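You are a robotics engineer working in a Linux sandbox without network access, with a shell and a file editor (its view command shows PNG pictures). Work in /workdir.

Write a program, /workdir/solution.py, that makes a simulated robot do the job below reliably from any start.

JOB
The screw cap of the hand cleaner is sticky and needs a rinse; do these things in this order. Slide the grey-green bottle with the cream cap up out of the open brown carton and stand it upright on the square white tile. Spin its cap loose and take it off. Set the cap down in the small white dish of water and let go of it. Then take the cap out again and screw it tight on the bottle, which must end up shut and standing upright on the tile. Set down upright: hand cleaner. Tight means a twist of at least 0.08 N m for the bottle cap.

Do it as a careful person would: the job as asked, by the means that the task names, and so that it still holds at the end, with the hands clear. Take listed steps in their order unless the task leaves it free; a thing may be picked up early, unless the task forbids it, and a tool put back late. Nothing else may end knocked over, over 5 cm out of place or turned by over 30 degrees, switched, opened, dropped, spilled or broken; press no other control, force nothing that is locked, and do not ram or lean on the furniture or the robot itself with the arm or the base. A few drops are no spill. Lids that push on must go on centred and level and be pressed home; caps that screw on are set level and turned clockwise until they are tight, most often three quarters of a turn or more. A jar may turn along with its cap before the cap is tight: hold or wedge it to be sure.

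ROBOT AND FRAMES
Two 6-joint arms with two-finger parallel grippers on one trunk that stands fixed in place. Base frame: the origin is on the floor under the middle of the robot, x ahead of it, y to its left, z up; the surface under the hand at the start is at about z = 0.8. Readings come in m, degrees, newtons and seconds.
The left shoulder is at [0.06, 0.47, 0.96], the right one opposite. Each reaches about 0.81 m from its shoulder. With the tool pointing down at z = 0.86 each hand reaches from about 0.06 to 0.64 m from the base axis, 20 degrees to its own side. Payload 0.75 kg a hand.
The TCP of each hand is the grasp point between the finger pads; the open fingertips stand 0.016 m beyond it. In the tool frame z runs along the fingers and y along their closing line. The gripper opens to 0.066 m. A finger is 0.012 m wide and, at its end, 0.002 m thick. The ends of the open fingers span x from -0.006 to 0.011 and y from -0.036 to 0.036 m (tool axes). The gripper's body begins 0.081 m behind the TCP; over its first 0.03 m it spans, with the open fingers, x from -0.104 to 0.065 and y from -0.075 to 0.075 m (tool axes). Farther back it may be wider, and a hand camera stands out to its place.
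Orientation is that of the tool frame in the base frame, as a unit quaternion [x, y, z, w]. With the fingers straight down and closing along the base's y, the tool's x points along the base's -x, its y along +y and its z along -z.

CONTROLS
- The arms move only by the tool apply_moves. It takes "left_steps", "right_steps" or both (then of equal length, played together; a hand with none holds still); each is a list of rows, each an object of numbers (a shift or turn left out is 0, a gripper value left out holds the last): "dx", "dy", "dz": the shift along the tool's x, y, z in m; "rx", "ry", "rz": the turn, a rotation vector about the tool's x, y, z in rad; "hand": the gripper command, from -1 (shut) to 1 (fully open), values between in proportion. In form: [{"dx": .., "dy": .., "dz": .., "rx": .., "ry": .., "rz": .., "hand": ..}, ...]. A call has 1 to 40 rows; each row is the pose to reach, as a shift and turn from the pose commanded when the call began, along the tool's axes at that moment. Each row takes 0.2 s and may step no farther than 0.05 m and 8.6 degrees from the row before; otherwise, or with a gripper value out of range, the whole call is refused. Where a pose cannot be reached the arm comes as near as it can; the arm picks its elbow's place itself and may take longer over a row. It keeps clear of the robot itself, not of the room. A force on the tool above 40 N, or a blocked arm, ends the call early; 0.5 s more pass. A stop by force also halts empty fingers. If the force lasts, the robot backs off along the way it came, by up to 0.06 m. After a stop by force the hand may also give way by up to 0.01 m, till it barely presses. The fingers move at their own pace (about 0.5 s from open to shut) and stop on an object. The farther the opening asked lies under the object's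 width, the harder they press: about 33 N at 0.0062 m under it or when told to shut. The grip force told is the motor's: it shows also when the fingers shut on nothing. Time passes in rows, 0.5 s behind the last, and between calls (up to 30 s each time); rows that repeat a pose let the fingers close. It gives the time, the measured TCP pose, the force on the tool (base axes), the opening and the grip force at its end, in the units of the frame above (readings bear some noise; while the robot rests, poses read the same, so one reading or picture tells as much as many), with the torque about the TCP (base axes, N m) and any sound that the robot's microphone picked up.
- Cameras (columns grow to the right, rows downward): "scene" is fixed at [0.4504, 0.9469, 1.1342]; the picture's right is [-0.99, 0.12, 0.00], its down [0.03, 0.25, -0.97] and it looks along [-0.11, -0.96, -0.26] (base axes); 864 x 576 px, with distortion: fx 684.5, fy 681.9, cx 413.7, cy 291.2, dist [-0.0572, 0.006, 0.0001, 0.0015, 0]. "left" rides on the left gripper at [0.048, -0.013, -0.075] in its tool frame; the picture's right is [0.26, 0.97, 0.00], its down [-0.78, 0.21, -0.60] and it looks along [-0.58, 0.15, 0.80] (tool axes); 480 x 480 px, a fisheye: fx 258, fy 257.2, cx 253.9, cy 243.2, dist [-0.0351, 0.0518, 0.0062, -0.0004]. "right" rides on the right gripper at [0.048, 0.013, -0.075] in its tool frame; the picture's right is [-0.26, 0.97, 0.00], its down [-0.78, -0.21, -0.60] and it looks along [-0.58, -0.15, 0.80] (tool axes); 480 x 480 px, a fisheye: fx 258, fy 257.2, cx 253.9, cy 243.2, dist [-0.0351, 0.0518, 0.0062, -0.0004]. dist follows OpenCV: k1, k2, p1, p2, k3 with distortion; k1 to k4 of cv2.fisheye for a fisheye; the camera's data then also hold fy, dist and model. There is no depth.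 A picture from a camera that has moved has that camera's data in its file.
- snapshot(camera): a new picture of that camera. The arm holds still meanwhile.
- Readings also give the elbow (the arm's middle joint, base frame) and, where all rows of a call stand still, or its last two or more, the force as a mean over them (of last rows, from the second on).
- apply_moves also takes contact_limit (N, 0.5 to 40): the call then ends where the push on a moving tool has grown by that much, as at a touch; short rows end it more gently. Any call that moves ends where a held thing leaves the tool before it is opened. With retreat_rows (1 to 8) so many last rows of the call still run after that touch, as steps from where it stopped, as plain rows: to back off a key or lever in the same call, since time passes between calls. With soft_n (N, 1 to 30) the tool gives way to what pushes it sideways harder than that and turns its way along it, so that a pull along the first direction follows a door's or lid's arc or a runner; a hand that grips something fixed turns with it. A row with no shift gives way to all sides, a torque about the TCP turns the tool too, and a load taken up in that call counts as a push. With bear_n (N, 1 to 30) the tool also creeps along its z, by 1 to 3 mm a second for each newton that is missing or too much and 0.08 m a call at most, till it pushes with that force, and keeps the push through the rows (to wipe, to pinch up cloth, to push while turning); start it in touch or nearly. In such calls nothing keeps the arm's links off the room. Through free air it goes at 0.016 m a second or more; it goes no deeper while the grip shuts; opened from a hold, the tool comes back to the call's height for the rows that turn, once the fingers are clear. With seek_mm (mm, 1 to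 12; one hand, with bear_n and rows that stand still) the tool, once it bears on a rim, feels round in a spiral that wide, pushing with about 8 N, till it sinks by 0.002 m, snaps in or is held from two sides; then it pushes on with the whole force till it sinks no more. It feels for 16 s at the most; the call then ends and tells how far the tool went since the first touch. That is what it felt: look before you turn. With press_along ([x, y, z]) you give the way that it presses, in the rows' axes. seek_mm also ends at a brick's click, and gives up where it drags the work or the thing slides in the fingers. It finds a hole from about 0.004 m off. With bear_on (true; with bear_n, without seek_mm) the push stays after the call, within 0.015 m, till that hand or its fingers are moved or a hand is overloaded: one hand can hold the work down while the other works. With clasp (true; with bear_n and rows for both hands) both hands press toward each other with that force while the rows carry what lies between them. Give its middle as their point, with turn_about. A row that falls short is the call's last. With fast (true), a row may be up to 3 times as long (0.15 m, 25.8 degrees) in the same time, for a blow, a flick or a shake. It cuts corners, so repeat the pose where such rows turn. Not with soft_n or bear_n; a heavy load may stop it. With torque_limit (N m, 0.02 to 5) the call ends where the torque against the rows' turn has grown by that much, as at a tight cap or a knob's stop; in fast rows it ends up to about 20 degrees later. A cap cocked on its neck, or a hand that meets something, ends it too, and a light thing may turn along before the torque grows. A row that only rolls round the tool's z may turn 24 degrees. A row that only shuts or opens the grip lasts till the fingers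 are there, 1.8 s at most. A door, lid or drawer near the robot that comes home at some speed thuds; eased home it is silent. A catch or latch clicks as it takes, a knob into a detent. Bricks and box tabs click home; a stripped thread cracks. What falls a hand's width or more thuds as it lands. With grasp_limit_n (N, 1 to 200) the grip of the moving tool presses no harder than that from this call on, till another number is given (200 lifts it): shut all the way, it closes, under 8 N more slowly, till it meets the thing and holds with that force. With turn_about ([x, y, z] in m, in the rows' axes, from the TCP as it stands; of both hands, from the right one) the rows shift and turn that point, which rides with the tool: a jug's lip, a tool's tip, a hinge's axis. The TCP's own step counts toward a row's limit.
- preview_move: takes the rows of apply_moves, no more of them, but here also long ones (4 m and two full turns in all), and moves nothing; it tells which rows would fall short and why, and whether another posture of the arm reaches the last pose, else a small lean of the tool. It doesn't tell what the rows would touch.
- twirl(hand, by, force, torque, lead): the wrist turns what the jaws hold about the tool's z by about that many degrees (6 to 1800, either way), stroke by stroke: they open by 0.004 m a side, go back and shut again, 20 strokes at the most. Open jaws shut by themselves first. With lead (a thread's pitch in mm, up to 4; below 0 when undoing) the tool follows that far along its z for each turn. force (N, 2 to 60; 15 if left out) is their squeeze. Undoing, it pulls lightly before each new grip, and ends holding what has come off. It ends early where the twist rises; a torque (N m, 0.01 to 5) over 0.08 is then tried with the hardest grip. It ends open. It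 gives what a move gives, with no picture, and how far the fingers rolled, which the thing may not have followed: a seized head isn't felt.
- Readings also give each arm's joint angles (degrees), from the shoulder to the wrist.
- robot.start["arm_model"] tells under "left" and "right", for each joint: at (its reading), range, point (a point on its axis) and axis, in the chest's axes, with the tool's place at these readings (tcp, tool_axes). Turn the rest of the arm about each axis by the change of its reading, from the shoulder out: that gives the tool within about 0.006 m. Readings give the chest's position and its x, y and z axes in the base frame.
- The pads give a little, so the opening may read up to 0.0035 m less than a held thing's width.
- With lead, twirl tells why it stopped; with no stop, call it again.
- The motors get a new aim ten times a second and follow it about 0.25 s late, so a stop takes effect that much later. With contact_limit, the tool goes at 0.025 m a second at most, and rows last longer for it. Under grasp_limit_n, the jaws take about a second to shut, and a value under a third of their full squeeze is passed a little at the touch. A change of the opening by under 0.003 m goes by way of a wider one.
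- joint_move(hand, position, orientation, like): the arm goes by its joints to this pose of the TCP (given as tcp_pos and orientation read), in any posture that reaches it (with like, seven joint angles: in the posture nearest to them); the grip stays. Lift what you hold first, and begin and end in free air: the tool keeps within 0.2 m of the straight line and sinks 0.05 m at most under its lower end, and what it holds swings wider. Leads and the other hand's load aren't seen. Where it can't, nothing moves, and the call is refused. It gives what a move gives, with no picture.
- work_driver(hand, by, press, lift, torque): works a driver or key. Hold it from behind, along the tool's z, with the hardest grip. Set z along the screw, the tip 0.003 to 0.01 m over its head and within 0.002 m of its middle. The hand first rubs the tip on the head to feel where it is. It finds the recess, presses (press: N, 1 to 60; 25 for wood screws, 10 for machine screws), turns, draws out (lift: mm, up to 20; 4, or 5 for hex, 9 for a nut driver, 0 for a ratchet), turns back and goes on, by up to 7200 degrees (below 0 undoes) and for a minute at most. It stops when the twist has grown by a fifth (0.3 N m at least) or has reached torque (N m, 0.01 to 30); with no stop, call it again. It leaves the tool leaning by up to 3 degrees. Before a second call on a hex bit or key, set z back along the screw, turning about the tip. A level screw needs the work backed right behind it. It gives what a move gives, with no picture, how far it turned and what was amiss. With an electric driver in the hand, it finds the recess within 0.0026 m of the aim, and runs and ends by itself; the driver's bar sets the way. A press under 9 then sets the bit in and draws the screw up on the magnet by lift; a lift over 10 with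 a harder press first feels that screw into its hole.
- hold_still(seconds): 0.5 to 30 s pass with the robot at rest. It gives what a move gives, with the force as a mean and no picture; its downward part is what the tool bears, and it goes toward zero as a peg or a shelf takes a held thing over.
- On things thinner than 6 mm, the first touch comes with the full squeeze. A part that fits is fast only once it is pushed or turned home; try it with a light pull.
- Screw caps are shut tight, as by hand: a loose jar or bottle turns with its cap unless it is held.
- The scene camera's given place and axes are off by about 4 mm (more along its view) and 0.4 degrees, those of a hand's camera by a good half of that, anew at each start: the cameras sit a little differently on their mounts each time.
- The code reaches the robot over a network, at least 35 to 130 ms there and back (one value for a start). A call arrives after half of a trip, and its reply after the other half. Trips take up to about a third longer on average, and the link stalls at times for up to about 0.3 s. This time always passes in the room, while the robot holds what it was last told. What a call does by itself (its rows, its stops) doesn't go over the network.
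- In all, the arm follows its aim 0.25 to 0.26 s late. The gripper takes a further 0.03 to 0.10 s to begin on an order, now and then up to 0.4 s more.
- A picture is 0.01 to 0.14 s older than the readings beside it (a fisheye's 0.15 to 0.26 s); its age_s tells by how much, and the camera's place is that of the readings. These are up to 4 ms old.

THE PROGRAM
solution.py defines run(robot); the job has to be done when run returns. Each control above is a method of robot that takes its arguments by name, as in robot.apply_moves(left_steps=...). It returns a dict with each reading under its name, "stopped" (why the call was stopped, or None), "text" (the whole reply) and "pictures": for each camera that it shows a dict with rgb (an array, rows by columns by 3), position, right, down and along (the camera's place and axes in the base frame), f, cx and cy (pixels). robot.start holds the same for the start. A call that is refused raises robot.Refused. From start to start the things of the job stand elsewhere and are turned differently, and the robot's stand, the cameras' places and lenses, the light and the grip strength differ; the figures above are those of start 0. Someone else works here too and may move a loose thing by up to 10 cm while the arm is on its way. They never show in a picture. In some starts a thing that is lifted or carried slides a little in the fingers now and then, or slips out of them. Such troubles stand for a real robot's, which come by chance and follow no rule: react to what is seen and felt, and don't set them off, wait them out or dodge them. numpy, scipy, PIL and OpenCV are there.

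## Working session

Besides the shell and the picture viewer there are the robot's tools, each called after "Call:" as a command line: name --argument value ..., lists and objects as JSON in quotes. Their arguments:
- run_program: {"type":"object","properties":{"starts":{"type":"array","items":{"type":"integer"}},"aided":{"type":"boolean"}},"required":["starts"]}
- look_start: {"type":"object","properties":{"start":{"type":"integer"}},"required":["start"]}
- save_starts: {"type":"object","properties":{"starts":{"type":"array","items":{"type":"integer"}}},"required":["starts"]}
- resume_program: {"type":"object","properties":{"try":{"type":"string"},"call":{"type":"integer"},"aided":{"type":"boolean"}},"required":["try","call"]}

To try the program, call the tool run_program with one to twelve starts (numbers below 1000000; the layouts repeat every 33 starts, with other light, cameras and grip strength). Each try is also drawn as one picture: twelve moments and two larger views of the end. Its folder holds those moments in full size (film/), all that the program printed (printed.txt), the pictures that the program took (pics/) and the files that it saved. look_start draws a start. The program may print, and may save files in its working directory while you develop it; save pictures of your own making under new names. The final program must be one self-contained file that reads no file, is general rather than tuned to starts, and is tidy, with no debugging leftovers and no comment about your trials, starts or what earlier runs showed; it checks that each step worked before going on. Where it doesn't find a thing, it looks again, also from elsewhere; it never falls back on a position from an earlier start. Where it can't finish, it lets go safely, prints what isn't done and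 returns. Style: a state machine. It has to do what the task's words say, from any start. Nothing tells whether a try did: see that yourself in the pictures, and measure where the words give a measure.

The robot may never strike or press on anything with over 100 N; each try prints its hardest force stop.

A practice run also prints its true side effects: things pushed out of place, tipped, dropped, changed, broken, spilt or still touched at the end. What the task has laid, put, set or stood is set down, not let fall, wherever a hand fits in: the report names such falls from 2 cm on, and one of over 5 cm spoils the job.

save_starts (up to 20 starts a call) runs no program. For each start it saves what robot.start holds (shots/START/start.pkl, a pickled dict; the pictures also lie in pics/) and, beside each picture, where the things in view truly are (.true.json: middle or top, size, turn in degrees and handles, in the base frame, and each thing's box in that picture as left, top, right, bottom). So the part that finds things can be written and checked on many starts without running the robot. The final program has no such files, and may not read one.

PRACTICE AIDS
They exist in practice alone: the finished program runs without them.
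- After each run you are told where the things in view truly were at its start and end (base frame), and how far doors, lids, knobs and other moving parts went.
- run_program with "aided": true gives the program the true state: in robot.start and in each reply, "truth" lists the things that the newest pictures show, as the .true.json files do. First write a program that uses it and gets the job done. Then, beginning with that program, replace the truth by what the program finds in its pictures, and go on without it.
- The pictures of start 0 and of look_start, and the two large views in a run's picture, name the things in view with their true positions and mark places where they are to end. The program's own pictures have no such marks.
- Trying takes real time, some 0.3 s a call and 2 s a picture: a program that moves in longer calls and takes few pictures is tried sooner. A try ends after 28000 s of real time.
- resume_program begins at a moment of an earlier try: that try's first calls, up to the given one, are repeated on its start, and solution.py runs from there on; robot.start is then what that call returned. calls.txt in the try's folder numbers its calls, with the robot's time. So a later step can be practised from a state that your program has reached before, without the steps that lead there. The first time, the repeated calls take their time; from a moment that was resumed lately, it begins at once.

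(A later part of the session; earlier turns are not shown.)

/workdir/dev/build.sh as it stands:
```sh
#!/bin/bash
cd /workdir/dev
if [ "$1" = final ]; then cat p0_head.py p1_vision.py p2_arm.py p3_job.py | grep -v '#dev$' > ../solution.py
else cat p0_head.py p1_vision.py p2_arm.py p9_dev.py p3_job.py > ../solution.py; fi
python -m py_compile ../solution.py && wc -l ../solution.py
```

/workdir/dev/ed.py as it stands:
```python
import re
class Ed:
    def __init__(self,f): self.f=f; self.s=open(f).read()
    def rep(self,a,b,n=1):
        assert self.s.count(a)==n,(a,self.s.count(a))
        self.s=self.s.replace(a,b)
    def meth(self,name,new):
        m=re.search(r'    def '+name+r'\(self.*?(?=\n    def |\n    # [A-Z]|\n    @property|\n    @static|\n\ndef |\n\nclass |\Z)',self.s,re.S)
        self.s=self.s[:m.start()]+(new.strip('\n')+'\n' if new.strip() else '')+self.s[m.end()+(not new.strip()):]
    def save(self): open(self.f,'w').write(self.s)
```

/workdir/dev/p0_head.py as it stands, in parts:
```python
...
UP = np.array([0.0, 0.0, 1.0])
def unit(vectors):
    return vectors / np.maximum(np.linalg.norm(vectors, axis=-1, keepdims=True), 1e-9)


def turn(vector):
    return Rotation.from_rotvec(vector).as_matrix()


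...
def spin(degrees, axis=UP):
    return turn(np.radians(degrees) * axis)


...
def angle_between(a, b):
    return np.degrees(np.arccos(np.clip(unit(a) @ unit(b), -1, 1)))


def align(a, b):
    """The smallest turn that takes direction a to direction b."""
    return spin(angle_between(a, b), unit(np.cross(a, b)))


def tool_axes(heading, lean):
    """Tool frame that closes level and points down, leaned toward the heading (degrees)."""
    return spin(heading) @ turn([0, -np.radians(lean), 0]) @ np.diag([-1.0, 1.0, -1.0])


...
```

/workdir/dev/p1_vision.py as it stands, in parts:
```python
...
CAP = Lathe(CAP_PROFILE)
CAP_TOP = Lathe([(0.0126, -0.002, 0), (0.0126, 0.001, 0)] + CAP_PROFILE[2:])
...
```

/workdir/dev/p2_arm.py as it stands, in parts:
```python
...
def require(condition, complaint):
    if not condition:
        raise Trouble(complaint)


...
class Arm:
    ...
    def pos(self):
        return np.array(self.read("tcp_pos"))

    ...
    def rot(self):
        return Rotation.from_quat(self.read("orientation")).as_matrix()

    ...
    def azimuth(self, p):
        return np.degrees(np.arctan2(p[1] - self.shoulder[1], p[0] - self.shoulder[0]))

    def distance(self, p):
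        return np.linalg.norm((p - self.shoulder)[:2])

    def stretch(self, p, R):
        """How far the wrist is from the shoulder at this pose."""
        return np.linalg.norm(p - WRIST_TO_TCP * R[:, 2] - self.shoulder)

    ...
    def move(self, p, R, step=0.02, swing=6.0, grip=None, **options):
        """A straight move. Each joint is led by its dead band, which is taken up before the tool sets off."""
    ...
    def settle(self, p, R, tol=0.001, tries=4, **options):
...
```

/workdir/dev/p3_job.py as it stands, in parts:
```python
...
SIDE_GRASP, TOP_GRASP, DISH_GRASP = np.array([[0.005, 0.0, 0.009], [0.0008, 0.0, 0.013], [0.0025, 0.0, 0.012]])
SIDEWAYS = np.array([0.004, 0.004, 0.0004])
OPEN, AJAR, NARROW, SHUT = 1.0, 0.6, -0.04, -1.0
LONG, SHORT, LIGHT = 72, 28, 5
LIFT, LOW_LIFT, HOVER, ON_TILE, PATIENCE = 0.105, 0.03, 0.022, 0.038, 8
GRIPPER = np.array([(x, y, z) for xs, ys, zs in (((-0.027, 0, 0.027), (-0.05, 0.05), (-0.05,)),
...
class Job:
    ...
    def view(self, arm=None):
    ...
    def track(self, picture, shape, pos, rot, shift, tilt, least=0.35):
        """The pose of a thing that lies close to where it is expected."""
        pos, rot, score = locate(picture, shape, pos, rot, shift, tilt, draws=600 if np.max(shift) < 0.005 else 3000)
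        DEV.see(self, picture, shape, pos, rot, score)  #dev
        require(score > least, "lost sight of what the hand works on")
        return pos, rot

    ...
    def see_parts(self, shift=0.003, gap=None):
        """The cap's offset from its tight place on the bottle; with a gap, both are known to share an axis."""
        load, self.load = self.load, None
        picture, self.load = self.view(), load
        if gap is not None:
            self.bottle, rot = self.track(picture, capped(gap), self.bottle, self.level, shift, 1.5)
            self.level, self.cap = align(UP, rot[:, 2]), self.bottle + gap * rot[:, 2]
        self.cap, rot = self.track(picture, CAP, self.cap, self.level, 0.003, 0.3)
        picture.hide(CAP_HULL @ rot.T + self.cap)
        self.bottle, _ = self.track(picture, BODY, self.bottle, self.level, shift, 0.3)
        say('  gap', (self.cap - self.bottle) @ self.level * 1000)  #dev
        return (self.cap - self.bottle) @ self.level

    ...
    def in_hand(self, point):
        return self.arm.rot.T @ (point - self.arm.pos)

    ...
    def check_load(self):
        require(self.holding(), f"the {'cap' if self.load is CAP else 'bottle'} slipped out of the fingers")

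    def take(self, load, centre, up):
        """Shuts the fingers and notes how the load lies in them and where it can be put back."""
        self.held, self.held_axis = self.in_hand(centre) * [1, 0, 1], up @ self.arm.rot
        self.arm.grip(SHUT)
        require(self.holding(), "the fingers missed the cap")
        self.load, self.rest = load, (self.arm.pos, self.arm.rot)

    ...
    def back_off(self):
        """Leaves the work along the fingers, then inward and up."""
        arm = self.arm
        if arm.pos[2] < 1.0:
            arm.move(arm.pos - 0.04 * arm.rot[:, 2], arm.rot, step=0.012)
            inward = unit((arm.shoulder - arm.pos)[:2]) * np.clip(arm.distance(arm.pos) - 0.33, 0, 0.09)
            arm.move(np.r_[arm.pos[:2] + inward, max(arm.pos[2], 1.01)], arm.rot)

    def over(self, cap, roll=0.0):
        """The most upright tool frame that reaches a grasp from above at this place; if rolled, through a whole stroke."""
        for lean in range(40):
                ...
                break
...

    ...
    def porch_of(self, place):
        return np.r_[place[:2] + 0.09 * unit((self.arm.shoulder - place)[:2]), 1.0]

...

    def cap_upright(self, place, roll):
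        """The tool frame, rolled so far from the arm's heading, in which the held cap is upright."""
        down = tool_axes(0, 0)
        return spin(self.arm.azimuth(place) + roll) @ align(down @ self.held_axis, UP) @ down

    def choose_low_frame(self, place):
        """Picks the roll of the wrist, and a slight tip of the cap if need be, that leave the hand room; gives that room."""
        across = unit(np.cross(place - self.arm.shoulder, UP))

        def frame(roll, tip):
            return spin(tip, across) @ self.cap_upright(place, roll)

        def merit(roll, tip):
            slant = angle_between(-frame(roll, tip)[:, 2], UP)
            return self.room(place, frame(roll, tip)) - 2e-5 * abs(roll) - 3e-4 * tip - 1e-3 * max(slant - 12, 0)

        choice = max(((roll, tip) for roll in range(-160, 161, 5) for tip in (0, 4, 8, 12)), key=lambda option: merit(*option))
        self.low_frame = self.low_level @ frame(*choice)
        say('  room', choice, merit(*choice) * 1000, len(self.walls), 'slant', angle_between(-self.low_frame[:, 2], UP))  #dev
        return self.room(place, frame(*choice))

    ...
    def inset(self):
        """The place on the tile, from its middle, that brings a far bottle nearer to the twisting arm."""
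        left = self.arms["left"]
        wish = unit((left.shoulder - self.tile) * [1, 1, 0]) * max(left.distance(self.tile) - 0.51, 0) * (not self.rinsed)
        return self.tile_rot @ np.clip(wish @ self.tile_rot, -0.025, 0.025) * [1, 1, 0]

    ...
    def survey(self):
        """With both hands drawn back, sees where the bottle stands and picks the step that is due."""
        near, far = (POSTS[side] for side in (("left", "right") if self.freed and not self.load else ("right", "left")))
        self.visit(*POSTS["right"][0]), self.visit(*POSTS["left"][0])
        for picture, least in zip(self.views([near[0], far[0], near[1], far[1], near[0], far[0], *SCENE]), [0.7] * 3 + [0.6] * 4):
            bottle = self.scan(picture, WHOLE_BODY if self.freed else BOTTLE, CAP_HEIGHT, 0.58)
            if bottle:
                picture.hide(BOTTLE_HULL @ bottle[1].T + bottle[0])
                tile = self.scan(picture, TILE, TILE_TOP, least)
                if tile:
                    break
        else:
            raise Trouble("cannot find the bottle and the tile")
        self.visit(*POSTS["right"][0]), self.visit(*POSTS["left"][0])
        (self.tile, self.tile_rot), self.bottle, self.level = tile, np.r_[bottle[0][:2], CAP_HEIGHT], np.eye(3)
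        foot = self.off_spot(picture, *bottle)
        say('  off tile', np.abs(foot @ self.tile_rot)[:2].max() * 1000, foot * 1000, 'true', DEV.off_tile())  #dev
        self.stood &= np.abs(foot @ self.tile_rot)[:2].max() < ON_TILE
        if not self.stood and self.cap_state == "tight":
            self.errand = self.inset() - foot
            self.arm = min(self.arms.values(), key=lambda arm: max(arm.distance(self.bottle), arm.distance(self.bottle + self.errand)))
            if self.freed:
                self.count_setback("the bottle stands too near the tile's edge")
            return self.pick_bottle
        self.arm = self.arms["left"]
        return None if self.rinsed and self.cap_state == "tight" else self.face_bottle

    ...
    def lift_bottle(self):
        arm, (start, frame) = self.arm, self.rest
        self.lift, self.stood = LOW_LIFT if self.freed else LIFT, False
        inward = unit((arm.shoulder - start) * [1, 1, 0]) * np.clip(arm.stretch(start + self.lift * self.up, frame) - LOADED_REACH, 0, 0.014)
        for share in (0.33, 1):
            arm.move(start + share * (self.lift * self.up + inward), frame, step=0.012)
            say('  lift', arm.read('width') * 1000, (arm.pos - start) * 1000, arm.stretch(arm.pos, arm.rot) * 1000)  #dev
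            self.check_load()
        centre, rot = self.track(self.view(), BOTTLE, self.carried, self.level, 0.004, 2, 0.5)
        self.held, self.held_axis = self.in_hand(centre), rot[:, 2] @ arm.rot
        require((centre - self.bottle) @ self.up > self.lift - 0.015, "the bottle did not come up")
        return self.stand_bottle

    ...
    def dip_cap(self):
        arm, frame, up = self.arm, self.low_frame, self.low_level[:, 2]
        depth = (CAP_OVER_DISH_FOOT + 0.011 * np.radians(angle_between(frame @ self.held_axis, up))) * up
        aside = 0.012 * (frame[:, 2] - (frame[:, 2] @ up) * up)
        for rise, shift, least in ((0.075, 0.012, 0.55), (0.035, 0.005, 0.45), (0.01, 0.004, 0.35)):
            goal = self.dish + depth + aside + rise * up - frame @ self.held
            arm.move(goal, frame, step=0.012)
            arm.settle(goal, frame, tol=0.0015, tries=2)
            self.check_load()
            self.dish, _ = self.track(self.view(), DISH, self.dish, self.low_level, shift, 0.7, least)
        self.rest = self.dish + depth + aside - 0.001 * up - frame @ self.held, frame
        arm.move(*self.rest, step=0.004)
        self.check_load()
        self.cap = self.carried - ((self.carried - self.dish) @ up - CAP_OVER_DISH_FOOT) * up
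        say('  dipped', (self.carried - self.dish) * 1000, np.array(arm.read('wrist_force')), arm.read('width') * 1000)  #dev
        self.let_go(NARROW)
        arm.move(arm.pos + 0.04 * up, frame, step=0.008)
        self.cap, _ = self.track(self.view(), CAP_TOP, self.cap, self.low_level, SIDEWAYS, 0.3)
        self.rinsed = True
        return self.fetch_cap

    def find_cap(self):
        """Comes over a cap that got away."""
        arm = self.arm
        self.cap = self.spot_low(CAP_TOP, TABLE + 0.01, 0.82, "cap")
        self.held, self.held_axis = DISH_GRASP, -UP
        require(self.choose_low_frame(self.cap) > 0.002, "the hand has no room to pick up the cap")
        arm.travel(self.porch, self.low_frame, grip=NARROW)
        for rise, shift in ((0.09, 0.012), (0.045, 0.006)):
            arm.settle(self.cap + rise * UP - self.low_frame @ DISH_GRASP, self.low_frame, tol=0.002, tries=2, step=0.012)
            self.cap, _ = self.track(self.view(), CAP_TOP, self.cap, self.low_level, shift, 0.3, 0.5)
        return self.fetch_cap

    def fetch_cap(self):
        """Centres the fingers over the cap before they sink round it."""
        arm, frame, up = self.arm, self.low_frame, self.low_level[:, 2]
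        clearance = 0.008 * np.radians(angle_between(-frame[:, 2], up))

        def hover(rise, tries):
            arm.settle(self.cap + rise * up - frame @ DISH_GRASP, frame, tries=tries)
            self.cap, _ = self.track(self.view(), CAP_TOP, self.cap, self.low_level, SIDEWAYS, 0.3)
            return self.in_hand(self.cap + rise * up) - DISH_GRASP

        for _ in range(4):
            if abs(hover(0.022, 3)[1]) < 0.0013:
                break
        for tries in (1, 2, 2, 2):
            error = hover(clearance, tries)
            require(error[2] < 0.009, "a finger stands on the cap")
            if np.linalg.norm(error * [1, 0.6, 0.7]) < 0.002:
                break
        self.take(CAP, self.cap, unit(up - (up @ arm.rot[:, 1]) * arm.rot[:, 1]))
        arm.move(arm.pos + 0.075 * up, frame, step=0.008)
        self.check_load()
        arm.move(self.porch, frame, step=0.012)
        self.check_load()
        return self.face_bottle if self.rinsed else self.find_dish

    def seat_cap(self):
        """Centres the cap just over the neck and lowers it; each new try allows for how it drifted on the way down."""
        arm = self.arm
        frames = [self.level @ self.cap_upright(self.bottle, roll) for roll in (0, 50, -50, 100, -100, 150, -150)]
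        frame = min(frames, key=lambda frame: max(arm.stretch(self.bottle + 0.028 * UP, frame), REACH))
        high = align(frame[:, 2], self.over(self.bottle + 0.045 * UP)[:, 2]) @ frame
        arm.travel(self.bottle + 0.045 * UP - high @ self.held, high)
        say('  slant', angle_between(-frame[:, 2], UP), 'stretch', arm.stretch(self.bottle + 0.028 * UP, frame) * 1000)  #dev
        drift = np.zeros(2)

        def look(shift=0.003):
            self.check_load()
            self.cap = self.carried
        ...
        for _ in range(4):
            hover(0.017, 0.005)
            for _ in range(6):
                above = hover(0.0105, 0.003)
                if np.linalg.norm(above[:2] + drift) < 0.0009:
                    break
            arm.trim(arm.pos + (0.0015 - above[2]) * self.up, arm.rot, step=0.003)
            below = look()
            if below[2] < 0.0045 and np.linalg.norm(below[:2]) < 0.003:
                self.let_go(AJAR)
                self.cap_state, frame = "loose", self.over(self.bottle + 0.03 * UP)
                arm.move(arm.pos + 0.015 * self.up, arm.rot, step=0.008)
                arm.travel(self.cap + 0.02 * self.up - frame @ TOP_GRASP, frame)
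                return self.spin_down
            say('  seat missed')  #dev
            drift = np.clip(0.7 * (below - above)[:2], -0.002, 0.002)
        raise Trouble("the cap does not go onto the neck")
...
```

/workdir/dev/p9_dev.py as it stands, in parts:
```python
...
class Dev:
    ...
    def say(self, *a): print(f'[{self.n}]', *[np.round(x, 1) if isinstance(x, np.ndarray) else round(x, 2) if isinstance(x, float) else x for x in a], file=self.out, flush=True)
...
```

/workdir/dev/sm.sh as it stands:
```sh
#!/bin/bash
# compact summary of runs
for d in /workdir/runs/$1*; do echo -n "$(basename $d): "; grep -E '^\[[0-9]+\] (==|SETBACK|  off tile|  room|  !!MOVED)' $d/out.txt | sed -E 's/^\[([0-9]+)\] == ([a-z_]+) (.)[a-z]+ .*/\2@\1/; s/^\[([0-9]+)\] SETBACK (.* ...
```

```bash
cd /workdir/dev && cp p3_job.py old_p3_job_v6.py && python - <<'E'
from ed import Ed
e=Ed('p3_job.py')
e.meth('cap_upright','''    def cap_upright(self, place, roll, tip):
        """The tool frame, rolled so far from the arm's heading, in which the held cap is upright but for an outward tip."""
        down = tool_axes(0, 0)
        return spin(self.arm.azimuth(place)) @ turn([0, -np.radians(tip), 0]) @ spin(roll) @ align(down @ self.held_axis, UP) @ down
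''')
e.meth('choose_low_frame','''    def choose_low_frame(self, place):
        """Picks a roll and a tip that leave the hand room, and the slant that it needs to reach the bottle; gives the room."""
        needed = angle_between(-self.over(self.bottle + 0.028 * UP)[:, 2], self.up) - 5

        def merit(option):
            (roll, tip), frame = option, self.cap_upright(place, *option)
            room, slant = self.room(place, frame), angle_between(-frame[:, 2], UP)
            return (room + 3 * min(room - 0.008, 0) - 2e-5 * abs(roll) - 3e-4 * tip - 3e-3 * max(tip - 12, 0)
                    - 1e-3 * max(slant - 12, 0) - 2.5e-3 * max(needed - slant, 0))

        choice = max(((roll, tip) for roll in range(-160, 161, 5) for tip in range(0, 21, 4)), key=merit)
        self.low_frame = self.low_level @ self.cap_upright(place, *choice)
        say('  room', choice, self.room(place, self.cap_upright(place, *choice)) * 1000, len(self.walls), 'slant', angle_between(-self.low_frame[:, 2], UP), 'needed', needed)  #dev
        return self.room(place, self.cap_upright(place, *choice))
''')
e.meth('fetch_cap','''    def fetch_cap(self):
        """The fingers pass the cap's top opened wider than the dish's floor would let them."""
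        arm, frame, up = self.arm, self.low_frame, self.low_level[:, 2]
        clearance = 0.008 * np.radians(angle_between(-frame[:, 2], up))

        def hover(rise, grip, tries):
            arm.settle(self.cap + rise * up - frame @ DISH_GRASP, frame, tries=tries, grip=grip)
            self.cap, _ = self.track(self.view(), CAP_TOP, self.cap, self.low_level, SIDEWAYS, 0.3)
            return self.in_hand(self.cap + rise * up) - DISH_GRASP

        for _ in range(5):
            if abs(hover(0.022, WIDER, 3)[1]) < 0.002 and hover(0.006, WIDER, 1)[2] < 0.003:
                break
        for _ in range(3):
            if np.linalg.norm(hover(clearance, NARROW, 2) * [1, 0.6, 0.7]) < 0.002:
                break
        require(self.in_hand(self.cap)[2] < DISH_GRASP[2] + 0.007, "the fingers do not get round the cap")
        self.take(CAP, self.cap, unit(up - (up @ arm.rot[:, 1]) * arm.rot[:, 1]))
        arm.move(arm.pos + 0.075 * up, frame, step=0.008)
        self.check_load()
        arm.move(self.porch, frame, step=0.012)
        self.check_load()
        return self.face_bottle if self.rinsed else self.find_dish
''')
e.rep("OPEN, AJAR, NARROW, SHUT = 1.0, 0.6, -0.04, -1.0","OPEN, AJAR, WIDER, NARROW, SHUT = 1.0, 0.6, 0.25, -0.04, -1.0")
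e.rep("0.022, 0.038, 8","0.022, 0.038, 12")
e.rep('''        frames = [self.level @ self.cap_upright(self.bottle, roll) for roll in (0, 50, -50, 100, -100, 150, -150)]
''','''        frames = [self.level @ self.cap_upright(self.bottle, roll, tip)
                  for tip in (0, 2.5, 5) for roll in (0, 50, -50, 100, -100, 150, -150)]
''')
e.rep('''        for _ in range(4):
            hover(0.017, 0.005)''','''        for highest in (0.005, 0.006, 0.007, 0.007):
            hover(0.017, 0.005)''')
e.rep("if below[2] < 0.0045 and","if below[2] < highest and")
e.rep('''        self.cap, rot = self.track(picture, CAP, self.cap, self.level, 0.003, 0.3)
''','''        rot = align(UP, self.arm.rot @ self.held_axis) if load is CAP else self.level
        self.cap, rot = self.track(picture, CAP, self.cap, rot, 0.003, 0.3)
''')
e.rep('''        for rise, shift, least in ((0.075, 0.012, 0.55), (0.035, 0.005, 0.45), (0.01, 0.004, 0.35)):
            goal = self.dish + depth + aside + rise * up - frame @ self.held
''','''        for rise, shy, shift, least in ((0.075, 0.015, 0.012, 0.55), (0.035, 0, 0.005, 0.45), (0.01, 0, 0.004, 0.35)):
            goal = self.dish + depth + aside + rise * up + shy * arm.inward(self.dish) - frame @ self.held
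''')
e.rep('''        for rise, shift in ((0.09, 0.012), (0.045, 0.006)):
            arm.settle(self.cap + rise * UP - self.low_frame @ DISH_GRASP, self.low_frame, tol=0.002, tries=2, step=0.012)
''','''        for rise, shy, shift in ((0.09, 0.03, 0.012), (0.05, 0.008, 0.006)):
            goal = self.cap + rise * UP + shy * arm.inward(self.cap) - self.low_frame @ DISH_GRASP
            arm.settle(goal, self.low_frame, tol=0.002, tries=2, step=0.012)
''')
e.rep("inward = unit((arm.shoulder - arm.pos)[:2]) * np.clip(arm.distance(arm.pos) - 0.33, 0, 0.09)\n            arm.move(np.r_[arm.pos[:2] + inward, max(arm.pos[2], 1.01)], arm.rot)",
      "inward = arm.inward(arm.pos) * np.clip(arm.distance(arm.pos) - 0.33, 0, 0.09)\n            arm.move(arm.pos + inward + max(1.01 - arm.pos[2], 0) * UP, arm.rot)")
e.rep("return np.r_[place[:2] + 0.09 * unit((self.arm.shoulder - place)[:2]), 1.0]","return np.r_[place[:2], 1.0] + 0.09 * self.arm.inward(place)")
e.rep("wish = unit((left.shoulder - self.tile) * [1, 1, 0]) * max(","wish = left.inward(self.tile) * max(")
e.rep("inward = unit((arm.shoulder - start) * [1, 1, 0]) * np.clip(","inward = arm.inward(start) * np.clip(")
e.rep("self.stood &= np.abs(foot @ self.tile_rot)[:2].max() < ON_TILE","self.stood &= np.abs(foot @ self.tile_rot)[:2].max() < ON_TILE and np.linalg.norm(foot - self.inset()) < ON_TILE")
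e.save()
e=Ed('p2_arm.py')
e.rep('''    def stretch(self, p, R):''','''    def inward(self, p):
        return unit((self.shoulder - p) * [1, 1, 0])

    def stretch(self, p, R):''')
e.save()
E
./build.sh
```

```text
1140 ../solution.py
```

Call:
run_program --starts '[51004,51006,14,10,0,30,4,22]' --aided true

```text
start 51004: the program ran to its end; ended at 462 s after 260 calls; force stops 0; side effects: none; picture: runs/038_start51004/film.png
truly, at the start (base frame, m): hand cleaner bottle middle [0.495, -0.062, 0.869], turned 66.0 degrees; baking tile top [0.494, 0.103, 0.805], turned 171.0 degrees; bottle cap middle [0.495, -0.062, 0.936], turned 66.0 degrees; mixing dish top [0.495, 0.41, 0.804], turned 8.0 degrees; open carton middle [0.5, -0.07, 0.842], turned 90.0 degrees; baking tile middle [0.494, 0.103, 0.803], turned 171.0 degrees; mixing dish middle [0.495, 0.41, 0.813], turned 8.0 degrees; top left small parts cabinet drawer middle [0.65, 0.43, 1.048], slid to 0.0 (shut 0.0, open 0.125); second left small parts cabinet drawer middle [0.65, 0.43, 0.975], slid to 0.0 (shut 0.0, open 0.125)
truly, at the end (base frame, m): hand cleaner bottle middle [0.48, 0.135, 0.871], turned -19.0 degrees; baking tile top [0.494, 0.103, 0.805], turned 171.0 degrees; bottle cap middle [0.48, 0.135, 0.938], turned -135.0 degrees; mixing dish top [0.518, 0.402, 0.804], turned 13.0 degrees; top left small parts cabinet drawer middle [0.65, 0.43, 1.048], slid to 0.0 (shut 0.0, open 0.125); second left small parts cabinet drawer middle [0.65, 0.43, 0.975], slid to 0.0 (shut 0.0, open 0.125); open carton middle [0.5, -0.07, 0.842], turned 90.0 degrees; mixing dish middle [0.518, 0.402, 0.813], turned 13.0 degrees; third left small parts cabinet drawer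 middle [0.65, 0.43, 0.902], slid to 0.0 (shut 0.0, open 0.125)
truly, parts that move: top left small parts cabinet drawer slides from 0 (shut) to 125 (open) mm: 0 at the start, 0 to 0 on the way, 0 at the end; second left small parts cabinet drawer slides from 0 (shut) to 125 (open) mm: 0 at the start, 0 to 0 on the way, 0 at the end; third left small parts cabinet drawer slides from 0 (shut) to 125 (open) mm: 0 at the start, 0 to 0 on the way, 0 at the end; bottom left small parts cabinet drawer slides from 0 (shut) to 125 (open) mm: 0 at the start, 0 to 0 on the way, 0 at the end; bottom second small parts cabinet drawer slides from 0 (shut) to 125 (open) mm: 0 at the start, 0 to 0 on the way, 0 at the end
The cap is rinsed and tight, and the bottle stands on the tile.

start 51006: the program ran to its end; ended at 531 s after 321 calls; force stops 0; side effects: none; picture: runs/038_start51006/film.png
truly, at the start (base frame, m): hand cleaner bottle middle [0.545, -0.062, 0.869], turned 66.0 degrees; baking tile top [0.576, 0.106, 0.805], turned 176.0 degrees; bottle cap middle [0.545, -0.062, 0.936], turned 66.0 degrees; mixing dish top [0.407, 0.275, 0.804], turned 93.0 degrees; mixing dish middle [0.407, 0.275, 0.813], turned 93.0 degrees; baking tile middle [0.576, 0.106, 0.803], turned 176.0 degrees; open carton middle [0.55, -0.07, 0.842], turned 90.0 degrees
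truly, at the end (base frame, m): hand cleaner bottle middle [0.572, 0.105, 0.871], turned -41.0 degrees; baking tile top [0.576, 0.106, 0.805], turned 176.0 degrees; bottle cap middle [0.572, 0.105, 0.938], turned 9.0 degrees; mixing dish top [0.406, 0.275, 0.804], turned 92.0 degrees; mixing dish middle [0.406, 0.275, 0.813], turned 92.0 degrees; open carton middle [0.55, -0.07, 0.842], turned 90.0 degrees
Setback: the arm was stopped.
The cap is rinsed and tight, and the bottle stands on the tile.

start 14: the program ran to its end; ended at 406 s after 226 calls; force stops 0; side effects: none; picture: runs/038_start14/film.png
truly, at the start (base frame, m): hand cleaner bottle middle [0.495, -0.062, 0.869], turned 66.0 degrees; baking tile top [0.519, 0.12, 0.805], turned -111.0 degrees; bottle cap middle [0.495, -0.062, 0.936], turned 66.0 degrees; mixing dish top [0.539, 0.329, 0.804], turned 118.0 degrees; open carton middle [0.5, -0.07, 0.842], turned 90.0 degrees; baking tile middle [0.519, 0.12, 0.803], turned -111.0 degrees
truly, at the end (base frame, m): hand cleaner bottle middle [0.508, 0.155, 0.871], turned 0.0 degrees; baking tile top [0.519, 0.12, 0.805], turned -111.0 degrees; bottle cap middle [0.508, 0.155, 0.938], turned 110.0 degrees; mixing dish top [0.541, 0.33, 0.804], turned 118.0 degrees; open carton middle [0.5, -0.07, 0.842], turned 90.0 degrees; mixing dish middle [0.541, 0.33, 0.813], turned 118.0 degrees
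The cap is rinsed and tight, and the bottle stands on the tile.

start 10: the program ran to its end; ended at 504 s after 297 calls; force stops 0; side effects: none; picture: runs/038_start10/film.png
truly, at the start (base frame, m): hand cleaner bottle middle [0.545, -0.062, 0.869], turned 66.0 degrees; baking tile top [0.593, 0.14, 0.805], turned 111.0 degrees; bottle cap middle [0.545, -0.062, 0.936], turned 66.0 degrees; mixing dish top [0.571, 0.351, 0.804], turned 167.0 degrees; open carton middle [0.55, -0.07, 0.842], turned 90.0 degrees; baking tile middle [0.593, 0.14, 0.803], turned 111.0 degrees; mixing dish middle [0.571, 0.351, 0.813], turned 167.0 degrees
truly, at the end (base frame, m): hand cleaner bottle middle [0.592, 0.135, 0.871], turned -75.0 degrees; baking tile top [0.593, 0.14, 0.805], turned 111.0 degrees; bottle cap middle [0.592, 0.135, 0.938], turned -38.0 degrees; mixing dish top [0.571, 0.351, 0.804], turned 169.0 degrees; top left small parts cabinet drawer middle [0.7, 0.43, 1.048], slid to 0.0 (shut 0.0, open 0.125); mixing dish middle [0.571, 0.351, 0.813], turned 169.0 degrees; second left small parts cabinet drawer middle [0.7, 0.43, 0.975], slid to 0.0 (shut 0.0, open 0.125); top second small parts cabinet drawer middle [0.7, 0.527, 1.048], slid to 0.0 (shut 0.0, open 0.125); open carton middle [0.55, -0.07, 0.842], turned 90.0 degrees
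truly, parts that move: top left small parts cabinet drawer slides from 0 (shut) to 125 (open) mm: 0 at the start, 0 to 0 on the way, 0 at the end; second left small parts cabinet drawer slides from 0 (shut) to 125 (open) mm: 0 at the start, 0 to 0 on the way, 0 at the end; top second small parts cabinet drawer slides from 0 (shut) to 125 (open) mm: 0 at the start, 0 to 0 on the way, 0 at the end; second second small parts cabinet drawer slides from 0 (shut) to 125 (open) mm: 0 at the start, 0 to 0 on the way, 0 at the end; third left small parts cabinet drawer slides from 0 (shut) to 125 (open) mm: 0 at the start, 0 to 0 on the way, 0 at the end; bottom left small parts cabinet drawer slides from 0 (shut) to 125 (open) mm: 0 at the start, 0 to 0 on the way, 0 at the end; third second small parts cabinet drawer slides from 0 (shut) to 125 (open) mm: 0 at the start, 0 to 0 on the way, 0 at the end; bottom second small parts cabinet drawer slides from 0 (shut) to 125 (open) mm: 0 at the start, 0 to 0 on the way, 0 at the end
The cap is rinsed and tight, and the bottle stands on the tile.

start 0: the program ran to its end; ended at 419 s after 237 calls; force stops 0; side effects: none; picture: runs/038_start0/film.png
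truly, at the start (base frame, m): hand cleaner bottle middle [0.495, -0.012, 0.869], turned 66.0 degrees; baking tile top [0.411, 0.249, 0.805], turned 98.0 degrees; bottle cap middle [0.495, -0.012, 0.936], turned 66.0 degrees; mixing dish top [0.513, 0.398, 0.804], turned -135.0 degrees; baking tile middle [0.411, 0.249, 0.803], turned 98.0 degrees; mixing dish middle [0.513, 0.398, 0.813], turned -135.0 degrees; open carton middle [0.5, -0.02, 0.842], turned 90.0 degrees
truly, at the end (base frame, m): hand cleaner bottle middle [0.408, 0.24, 0.871], turned -15.0 degrees; baking tile top [0.411, 0.249, 0.805], turned 98.0 degrees; bottle cap middle [0.408, 0.24, 0.938], turned 95.0 degrees; mixing dish top [0.508, 0.4, 0.804], turned -132.0 degrees; baking tile middle [0.411, 0.249, 0.803], turned 98.0 degrees; mixing dish middle [0.508, 0.4, 0.813], turned -132.0 degrees; open carton middle [0.5, -0.02, 0.842], turned 90.0 degrees
The cap is rinsed and tight, and the bottle stands on the tile.

start 30: the program ran to its end; ended at 502 s after 303 calls; force stops 0; side effects: none; picture: runs/038_start30/film.png
truly, at the start (base frame, m): hand cleaner bottle middle [0.545, -0.062, 0.869], turned 66.0 degrees; baking tile top [0.457, 0.126, 0.805], turned -176.0 degrees; bottle cap middle [0.545, -0.062, 0.936], turned 66.0 degrees; mixing dish top [0.553, 0.417, 0.804], turned -108.0 degrees; baking tile middle [0.457, 0.126, 0.803], turned -176.0 degrees
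truly, at the end (base frame, m): hand cleaner bottle middle [0.44, 0.138, 0.871], turned -163.0 degrees; baking tile top [0.457, 0.126, 0.805], turned -176.0 degrees; bottle cap middle [0.44, 0.138, 0.938], turned -146.0 degrees; mixing dish top [0.533, 0.426, 0.804], turned -124.0 degrees; top left small parts cabinet drawer middle [0.7, 0.43, 1.048], slid to 0.0 (shut 0.0, open 0.125); mixing dish middle [0.533, 0.426, 0.813], turned -124.0 degrees; second left small parts cabinet drawer middle [0.7, 0.43, 0.975], slid to 0.0 (shut 0.0, open 0.125); baking tile middle [0.457, 0.126, 0.803], turned -176.0 degrees; top second small parts cabinet drawer middle [0.7, 0.527, 1.048], slid to 0.0 (shut 0.0, open 0.125); open carton middle [0.55, -0.07, 0.842], turned 90.0 degrees
truly, parts that move: top left small parts cabinet drawer slides from 0 (shut) to 125 (open) mm: 0 at the start, 0 to 0 on the way, 0 at the end; second left small parts cabinet drawer slides from 0 (shut) to 125 (open) mm: 0 at the start, 0 to 0 on the way, 0 at the end; top second small parts cabinet drawer slides from 0 (shut) to 125 (open) mm: 0 at the start, 0 to 0 on the way, 0 at the end; third left small parts cabinet drawer slides from 0 (shut) to 125 (open) mm: 0 at the start, 0 to 0 on the way, 0 at the end; bottom left small parts cabinet drawer slides from 0 (shut) to 125 (open) mm: 0 at the start, 0 to 0 on the way, 0 at the end; second second small parts cabinet drawer slides from 0 (shut) to 125 (open) mm: 0 at the start, 0 to 0 on the way, 0 at the end; third second small parts cabinet drawer slides from 0 (shut) to 125 (open) mm: 0 at the start, 0 to 0 on the way, 0 at the end; bottom second small parts cabinet drawer slides from 0 (shut) to 125 (open) mm: 0 at the start, 0 to 0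 on the way, 0 at the end
Setback: the fingers missed the cap.
The cap is rinsed and tight, and the bottle stands on the tile.

start 4: the program ran to its end; ended at 390 s after 227 calls; force stops 0; side effects: none; picture: runs/038_start4/film.png
truly, at the start (base frame, m): hand cleaner bottle middle [0.495, -0.112, 0.869], turned 66.0 degrees; baking tile top [0.487, 0.075, 0.805], turned 12.0 degrees; bottle cap middle [0.495, -0.112, 0.936], turned 66.0 degrees; mixing dish top [0.46, 0.246, 0.804], turned 79.0 degrees; open carton middle [0.5, -0.12, 0.842], turned 90.0 degrees; baking tile middle [0.487, 0.075, 0.803], turned 12.0 degrees; mixing dish middle [0.46, 0.246, 0.813], turned 79.0 degrees; top left small parts cabinet drawer middle [0.65, 0.38, 1.048], slid to 0.0 (shut 0.0, open 0.125); second left small parts cabinet drawer middle [0.65, 0.38, 0.975], slid to 0.0 (shut 0.0, open 0.125); marbled clay charm middle [0.649, 0.38, 0.96], turned 180.0 degrees; clay mould pack middle [0.724, -0.242, 0.824], turned -43.0 degrees; third left small parts cabinet drawer middle [0.65, 0.38, 0.902], slid to 0.0 (shut 0.0, open 0.125); melamine board middle [0.692, -0.363, 0.802], turned 89.0 degrees
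truly, at the end (base frame, m): hand cleaner bottle middle [0.452, 0.084, 0.871], turned -30.0 degrees; baking tile top [0.486, 0.075, 0.805], turned 12.0 degrees; bottle cap middle [0.452, 0.084, 0.938], turned 12.0 degrees; mixing dish top [0.46, 0.245, 0.804], turned 79.0 degrees; top left small parts cabinet drawer middle [0.65, 0.38, 1.048], slid to 0.0 (shut 0.0, open 0.125); second left small parts cabinet drawer middle [0.65, 0.38, 0.975], slid to 0.0 (shut 0.0, open 0.125); marbled clay charm middle [0.649, 0.38, 0.96], turned 180.0 degrees; mixing dish middle [0.46, 0.245, 0.813], turned 79.0 degrees; open carton middle [0.5, -0.12, 0.842], turned 90.0 degrees; third left small parts cabinet drawer middle [0.65, 0.38, 0.902], slid to 0.0 (shut 0.0, open 0.125)
truly, parts that move: top left small parts cabinet drawer slides from 0 (shut) to 125 (open) mm: 0 at the start, 0 to 0 on the way, 0 at the end; second left small parts cabinet drawer slides from 0 (shut) to 125 (open) mm: 0 at the start, 0 to 0 on the way, 0 at the end; third left small parts cabinet drawer slides from 0 (shut) to 125 (open) mm: 0 at the start, 0 to 0 on the way, 0 at the end
The cap is rinsed and tight, and the bottle stands on the tile.

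start 22: the program ran to its end; ended at 498 s after 282 calls; force stops 0; side effects: none; picture: runs/038_start22/film.png
truly, at the start (base frame, m): hand cleaner bottle middle [0.545, -0.112, 0.869], turned 66.0 degrees; baking tile top [0.485, 0.046, 0.805], turned 175.0 degrees; bottle cap middle [0.545, -0.112, 0.936], turned 66.0 degrees; mixing dish top [0.595, 0.235, 0.804], turned -114.0 degrees; open carton middle [0.55, -0.12, 0.842], turned 90.0 degrees; baking tile middle [0.485, 0.046, 0.803], turned 175.0 degrees; mixing dish middle [0.595, 0.235, 0.813], turned -114.0 degrees; top left small parts cabinet drawer middle [0.7, 0.38, 1.048], slid to 0.0 (shut 0.0, open 0.125)
truly, at the end (base frame, m): hand cleaner bottle middle [0.485, 0.045, 0.871], turned -40.0 degrees; baking tile top [0.485, 0.046, 0.805], turned 175.0 degrees; bottle cap middle [0.485, 0.045, 0.938], turned 0.0 degrees; mixing dish top [0.594, 0.238, 0.804], turned -116.0 degrees; top left small parts cabinet drawer middle [0.7, 0.38, 1.048], slid to 0.0 (shut 0.0, open 0.125); second left small parts cabinet drawer middle [0.7, 0.38, 0.975], slid to 0.0 (shut 0.0, open 0.125); marbled clay charm middle [0.699, 0.38, 0.96], turned 180.0 degrees; open carton middle [0.55, -0.12, 0.842], turned 90.0 degrees; mixing dish middle [0.594, 0.238, 0.813], turned -116.0 degrees
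truly, parts that move: top left small parts cabinet drawer slides from 0 (shut) to 125 (open) mm: 0 at the start, 0 to 0 on the way, 0 at the end; second left small parts cabinet drawer slides from 0 (shut) to 125 (open) mm: 0 at the start, 0 to 0 on the way, 0 at the end; third left small parts cabinet drawer slides from 0 (shut) to 125 (open) mm: 0 at the start, 0 to 0 on the way, 0 at the end; bottom left small parts cabinet drawer slides from 0 (shut) to 125 (open) mm: 0 at the start, 0 to 0 on the way, 0 at the end
The cap is rinsed and tight, and the bottle stands on the tile.
```

```bash
cd /workdir/dev; ./sm.sh 038; grep -H -E 'slant' /workdir/runs/038*/out.txt | cut -c24-120
```

```text
038_start0:  survey@0 (276:270 [ 84. -261.]) pickB@3 liftB@22 standB@25 survey@38 (6:6 [ 6. -2.]) faceB@41 unscrew@48 liftC@108 find_dish@115 room(-110, 4)24 dipC@121 fetchC@135 faceB@146 seatC@152 spin_down@169 tighten@219 survey@235 (9:8 [-3. -9.]) 
038_start10:  survey@0 (171:171 [ -48. -202.]) pickB@3 liftB@23 standB@26 survey@38 (37:38 [-42. 2.]) faceB@40 unscrew@49 liftC@115 find_dish@126 room(-10, 0)15 dipC@131 fetchC@146 faceB@161 seatC@167 spin_down@185 tighten@248 survey@267 (45:46 [-59. 26.]) pickB@269 liftB@284 standB@287 survey@295 (7:4 [-1. -5.]) 
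038_start14:  survey@0 (180:179 [ -24. -182.]) pickB@3 liftB@17 standB@20 survey@33 (25:26 [-14. 33.]) faceB@36 unscrew@44 liftC@102 find_dish@109 room(-95, 8)14 dipC@114 fetchC@125 faceB@136 seatC@142 spin_down@160 tighten@207 survey@224 (27:29 [-11. 35.]) 
038_start22:  survey@0 (155:152 [ 60. -158.]) pickB@3 liftB@17 standB@20 survey@30 (29:28 [-21. 30.]) faceB@34 unscrew@42 liftC@94 find_dish@102 room(35, 4)30 dipC@109 fetchC@124 faceB@134 seatC@140 spin_down@176 tighten@228 survey@247 (40:39 [-31. 42.]) pickB@250 liftB@265 standB@268 survey@276 (1:1 [ 0. -1.]) 
038_start30:  survey@0 (198:194 [ 88. -188.]) pickB@3 liftB@16 standB@19 survey@31 (19:21 [-22. 14.]) faceB@34 unscrew@43 liftC@91 find_dish@99 room(-140, 12)23 dipC@105 fetchC@119 MOVED dish [0.555, 0.415, 0.814] [0.557, 0.41, 0.813] MOVED dish [0.557, 0.408, 0.813] [0.556, 0.414, 0.813] **the fingers missed the cap @149** recover@151 survey@154 MOVED dish [0.555, 0.419, 0.813] [0.536, 0.429, 0.813] (23:24 [-26. 20.]) faceB@156 findC@162 room(-145, 4)29 fetchC@173 faceB@186 seatC@193 spin_down@214 tighten@279 survey@301 (15:16 [-17. 12.]) 
038_start4:  survey@0 (185:185 [ 8. -187.]) pickB@3 liftB@16 standB@19 survey@33 (21:20 [-23. 11.]) faceB@36 unscrew@45 liftC@98 find_dish@106 room(0, 0)30 dipC@111 fetchC@124 faceB@136 seatC@142 spin_down@162 tighten@205 survey@225 (29:32 [-35. 9.]) 
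038_start51004:  survey@0 (172:163 [ 1. -165.]) pickB@3 liftB@16 standB@19 survey@29 (24:25 [-21. 28.]) faceB@32 unscrew@41 liftC@106 find_dish@121 room(-130, 12)27 dipC@127 fetchC@141 MOVED dish [0.495, 0.41, 0.813] [0.499, 0.407, 0.813] MOVED dish [0.499, 0.407, 0.813] [0.504, 0.406, 0.813] MOVED dish [0.504, 0.406, 0.813] [0.509, 0.405, 0.813] MOVED dish [0.509, 0.405, 0.813] [0.515, 0.404, 0.813] faceB@156 seatC@163 spin_down@182 tighten@224 survey@258 (28:29 [-14. 32.]) 
038_start51006:  survey@0 (185:170 [ -31. -168.]) pickB@3 liftB@15 **the arm was stopped @17** recover@19 survey@20 (196:186 [ -41. -184.]) pickB@22 liftB@38 standB@41 survey@56 (41:43 [-7. 44.]) pickB@58 liftB@71 standB@74 survey@82 (28:30 [-28. 30.]) faceB@84 unscrew@93 liftC@151 find_dish@162 room(0, 0)30 dipC@167 fetchC@178 faceB@189 seatC@195 spin_down@213 tighten@273 survey@294 (41:45 [-42. 39.]) pickB@296 liftB@309 standB@312 survey@319 (3:4 [-4. -1.]) 
0/out.txt:[119]   room (-110, 4) 24.47 817 slant 2.86 needed -5.0
0/out.txt:[153]   slant 3.26 stretch 474.32
10/out.txt:[130]   room (-10, 0) 15.76 858 slant 15.51 needed 9.0
10/out.txt:[168]   slant 16.16 stretch 565.27
14/out.txt:[113]   room (-95, 8) 14.57 1047 slant 7.53 needed 1.0
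14/out.txt:[143]   slant 3.93 stretch 568.98
22/out.txt:[108]   room (35, 4) 30.0 881 slant 11.91 needed 5.0
22/out.txt:[141]   slant 11.41 stretch 558.43
30/out.txt:[103]   room (-140, 12) 23.49 834 slant 12.9 needed -5.0
30/out.txt:[166]   room (-145, 4) 29.34 997 slant 4.46 needed -5.0
30/out.txt:[194]   slant 4.19 stretch 545.44
4/out.txt:[110]   room (0, 0) 30.0 470 slant 7.83 needed 3.0
4/out.txt:[143]   slant 8.08 stretch 568.21
51004/out.txt:[125]   room (-130, 12) 27.51 598 slant 10.45 needed -1.0
51004/out.txt:[165]   slant 6.48 stretch 559.88
51006/out.txt:[166]   room (0, 0) 30.0 106 slant 16.29 needed 14.0
51006/out.txt:[196]   slant 18.99 stretch 562.4
```

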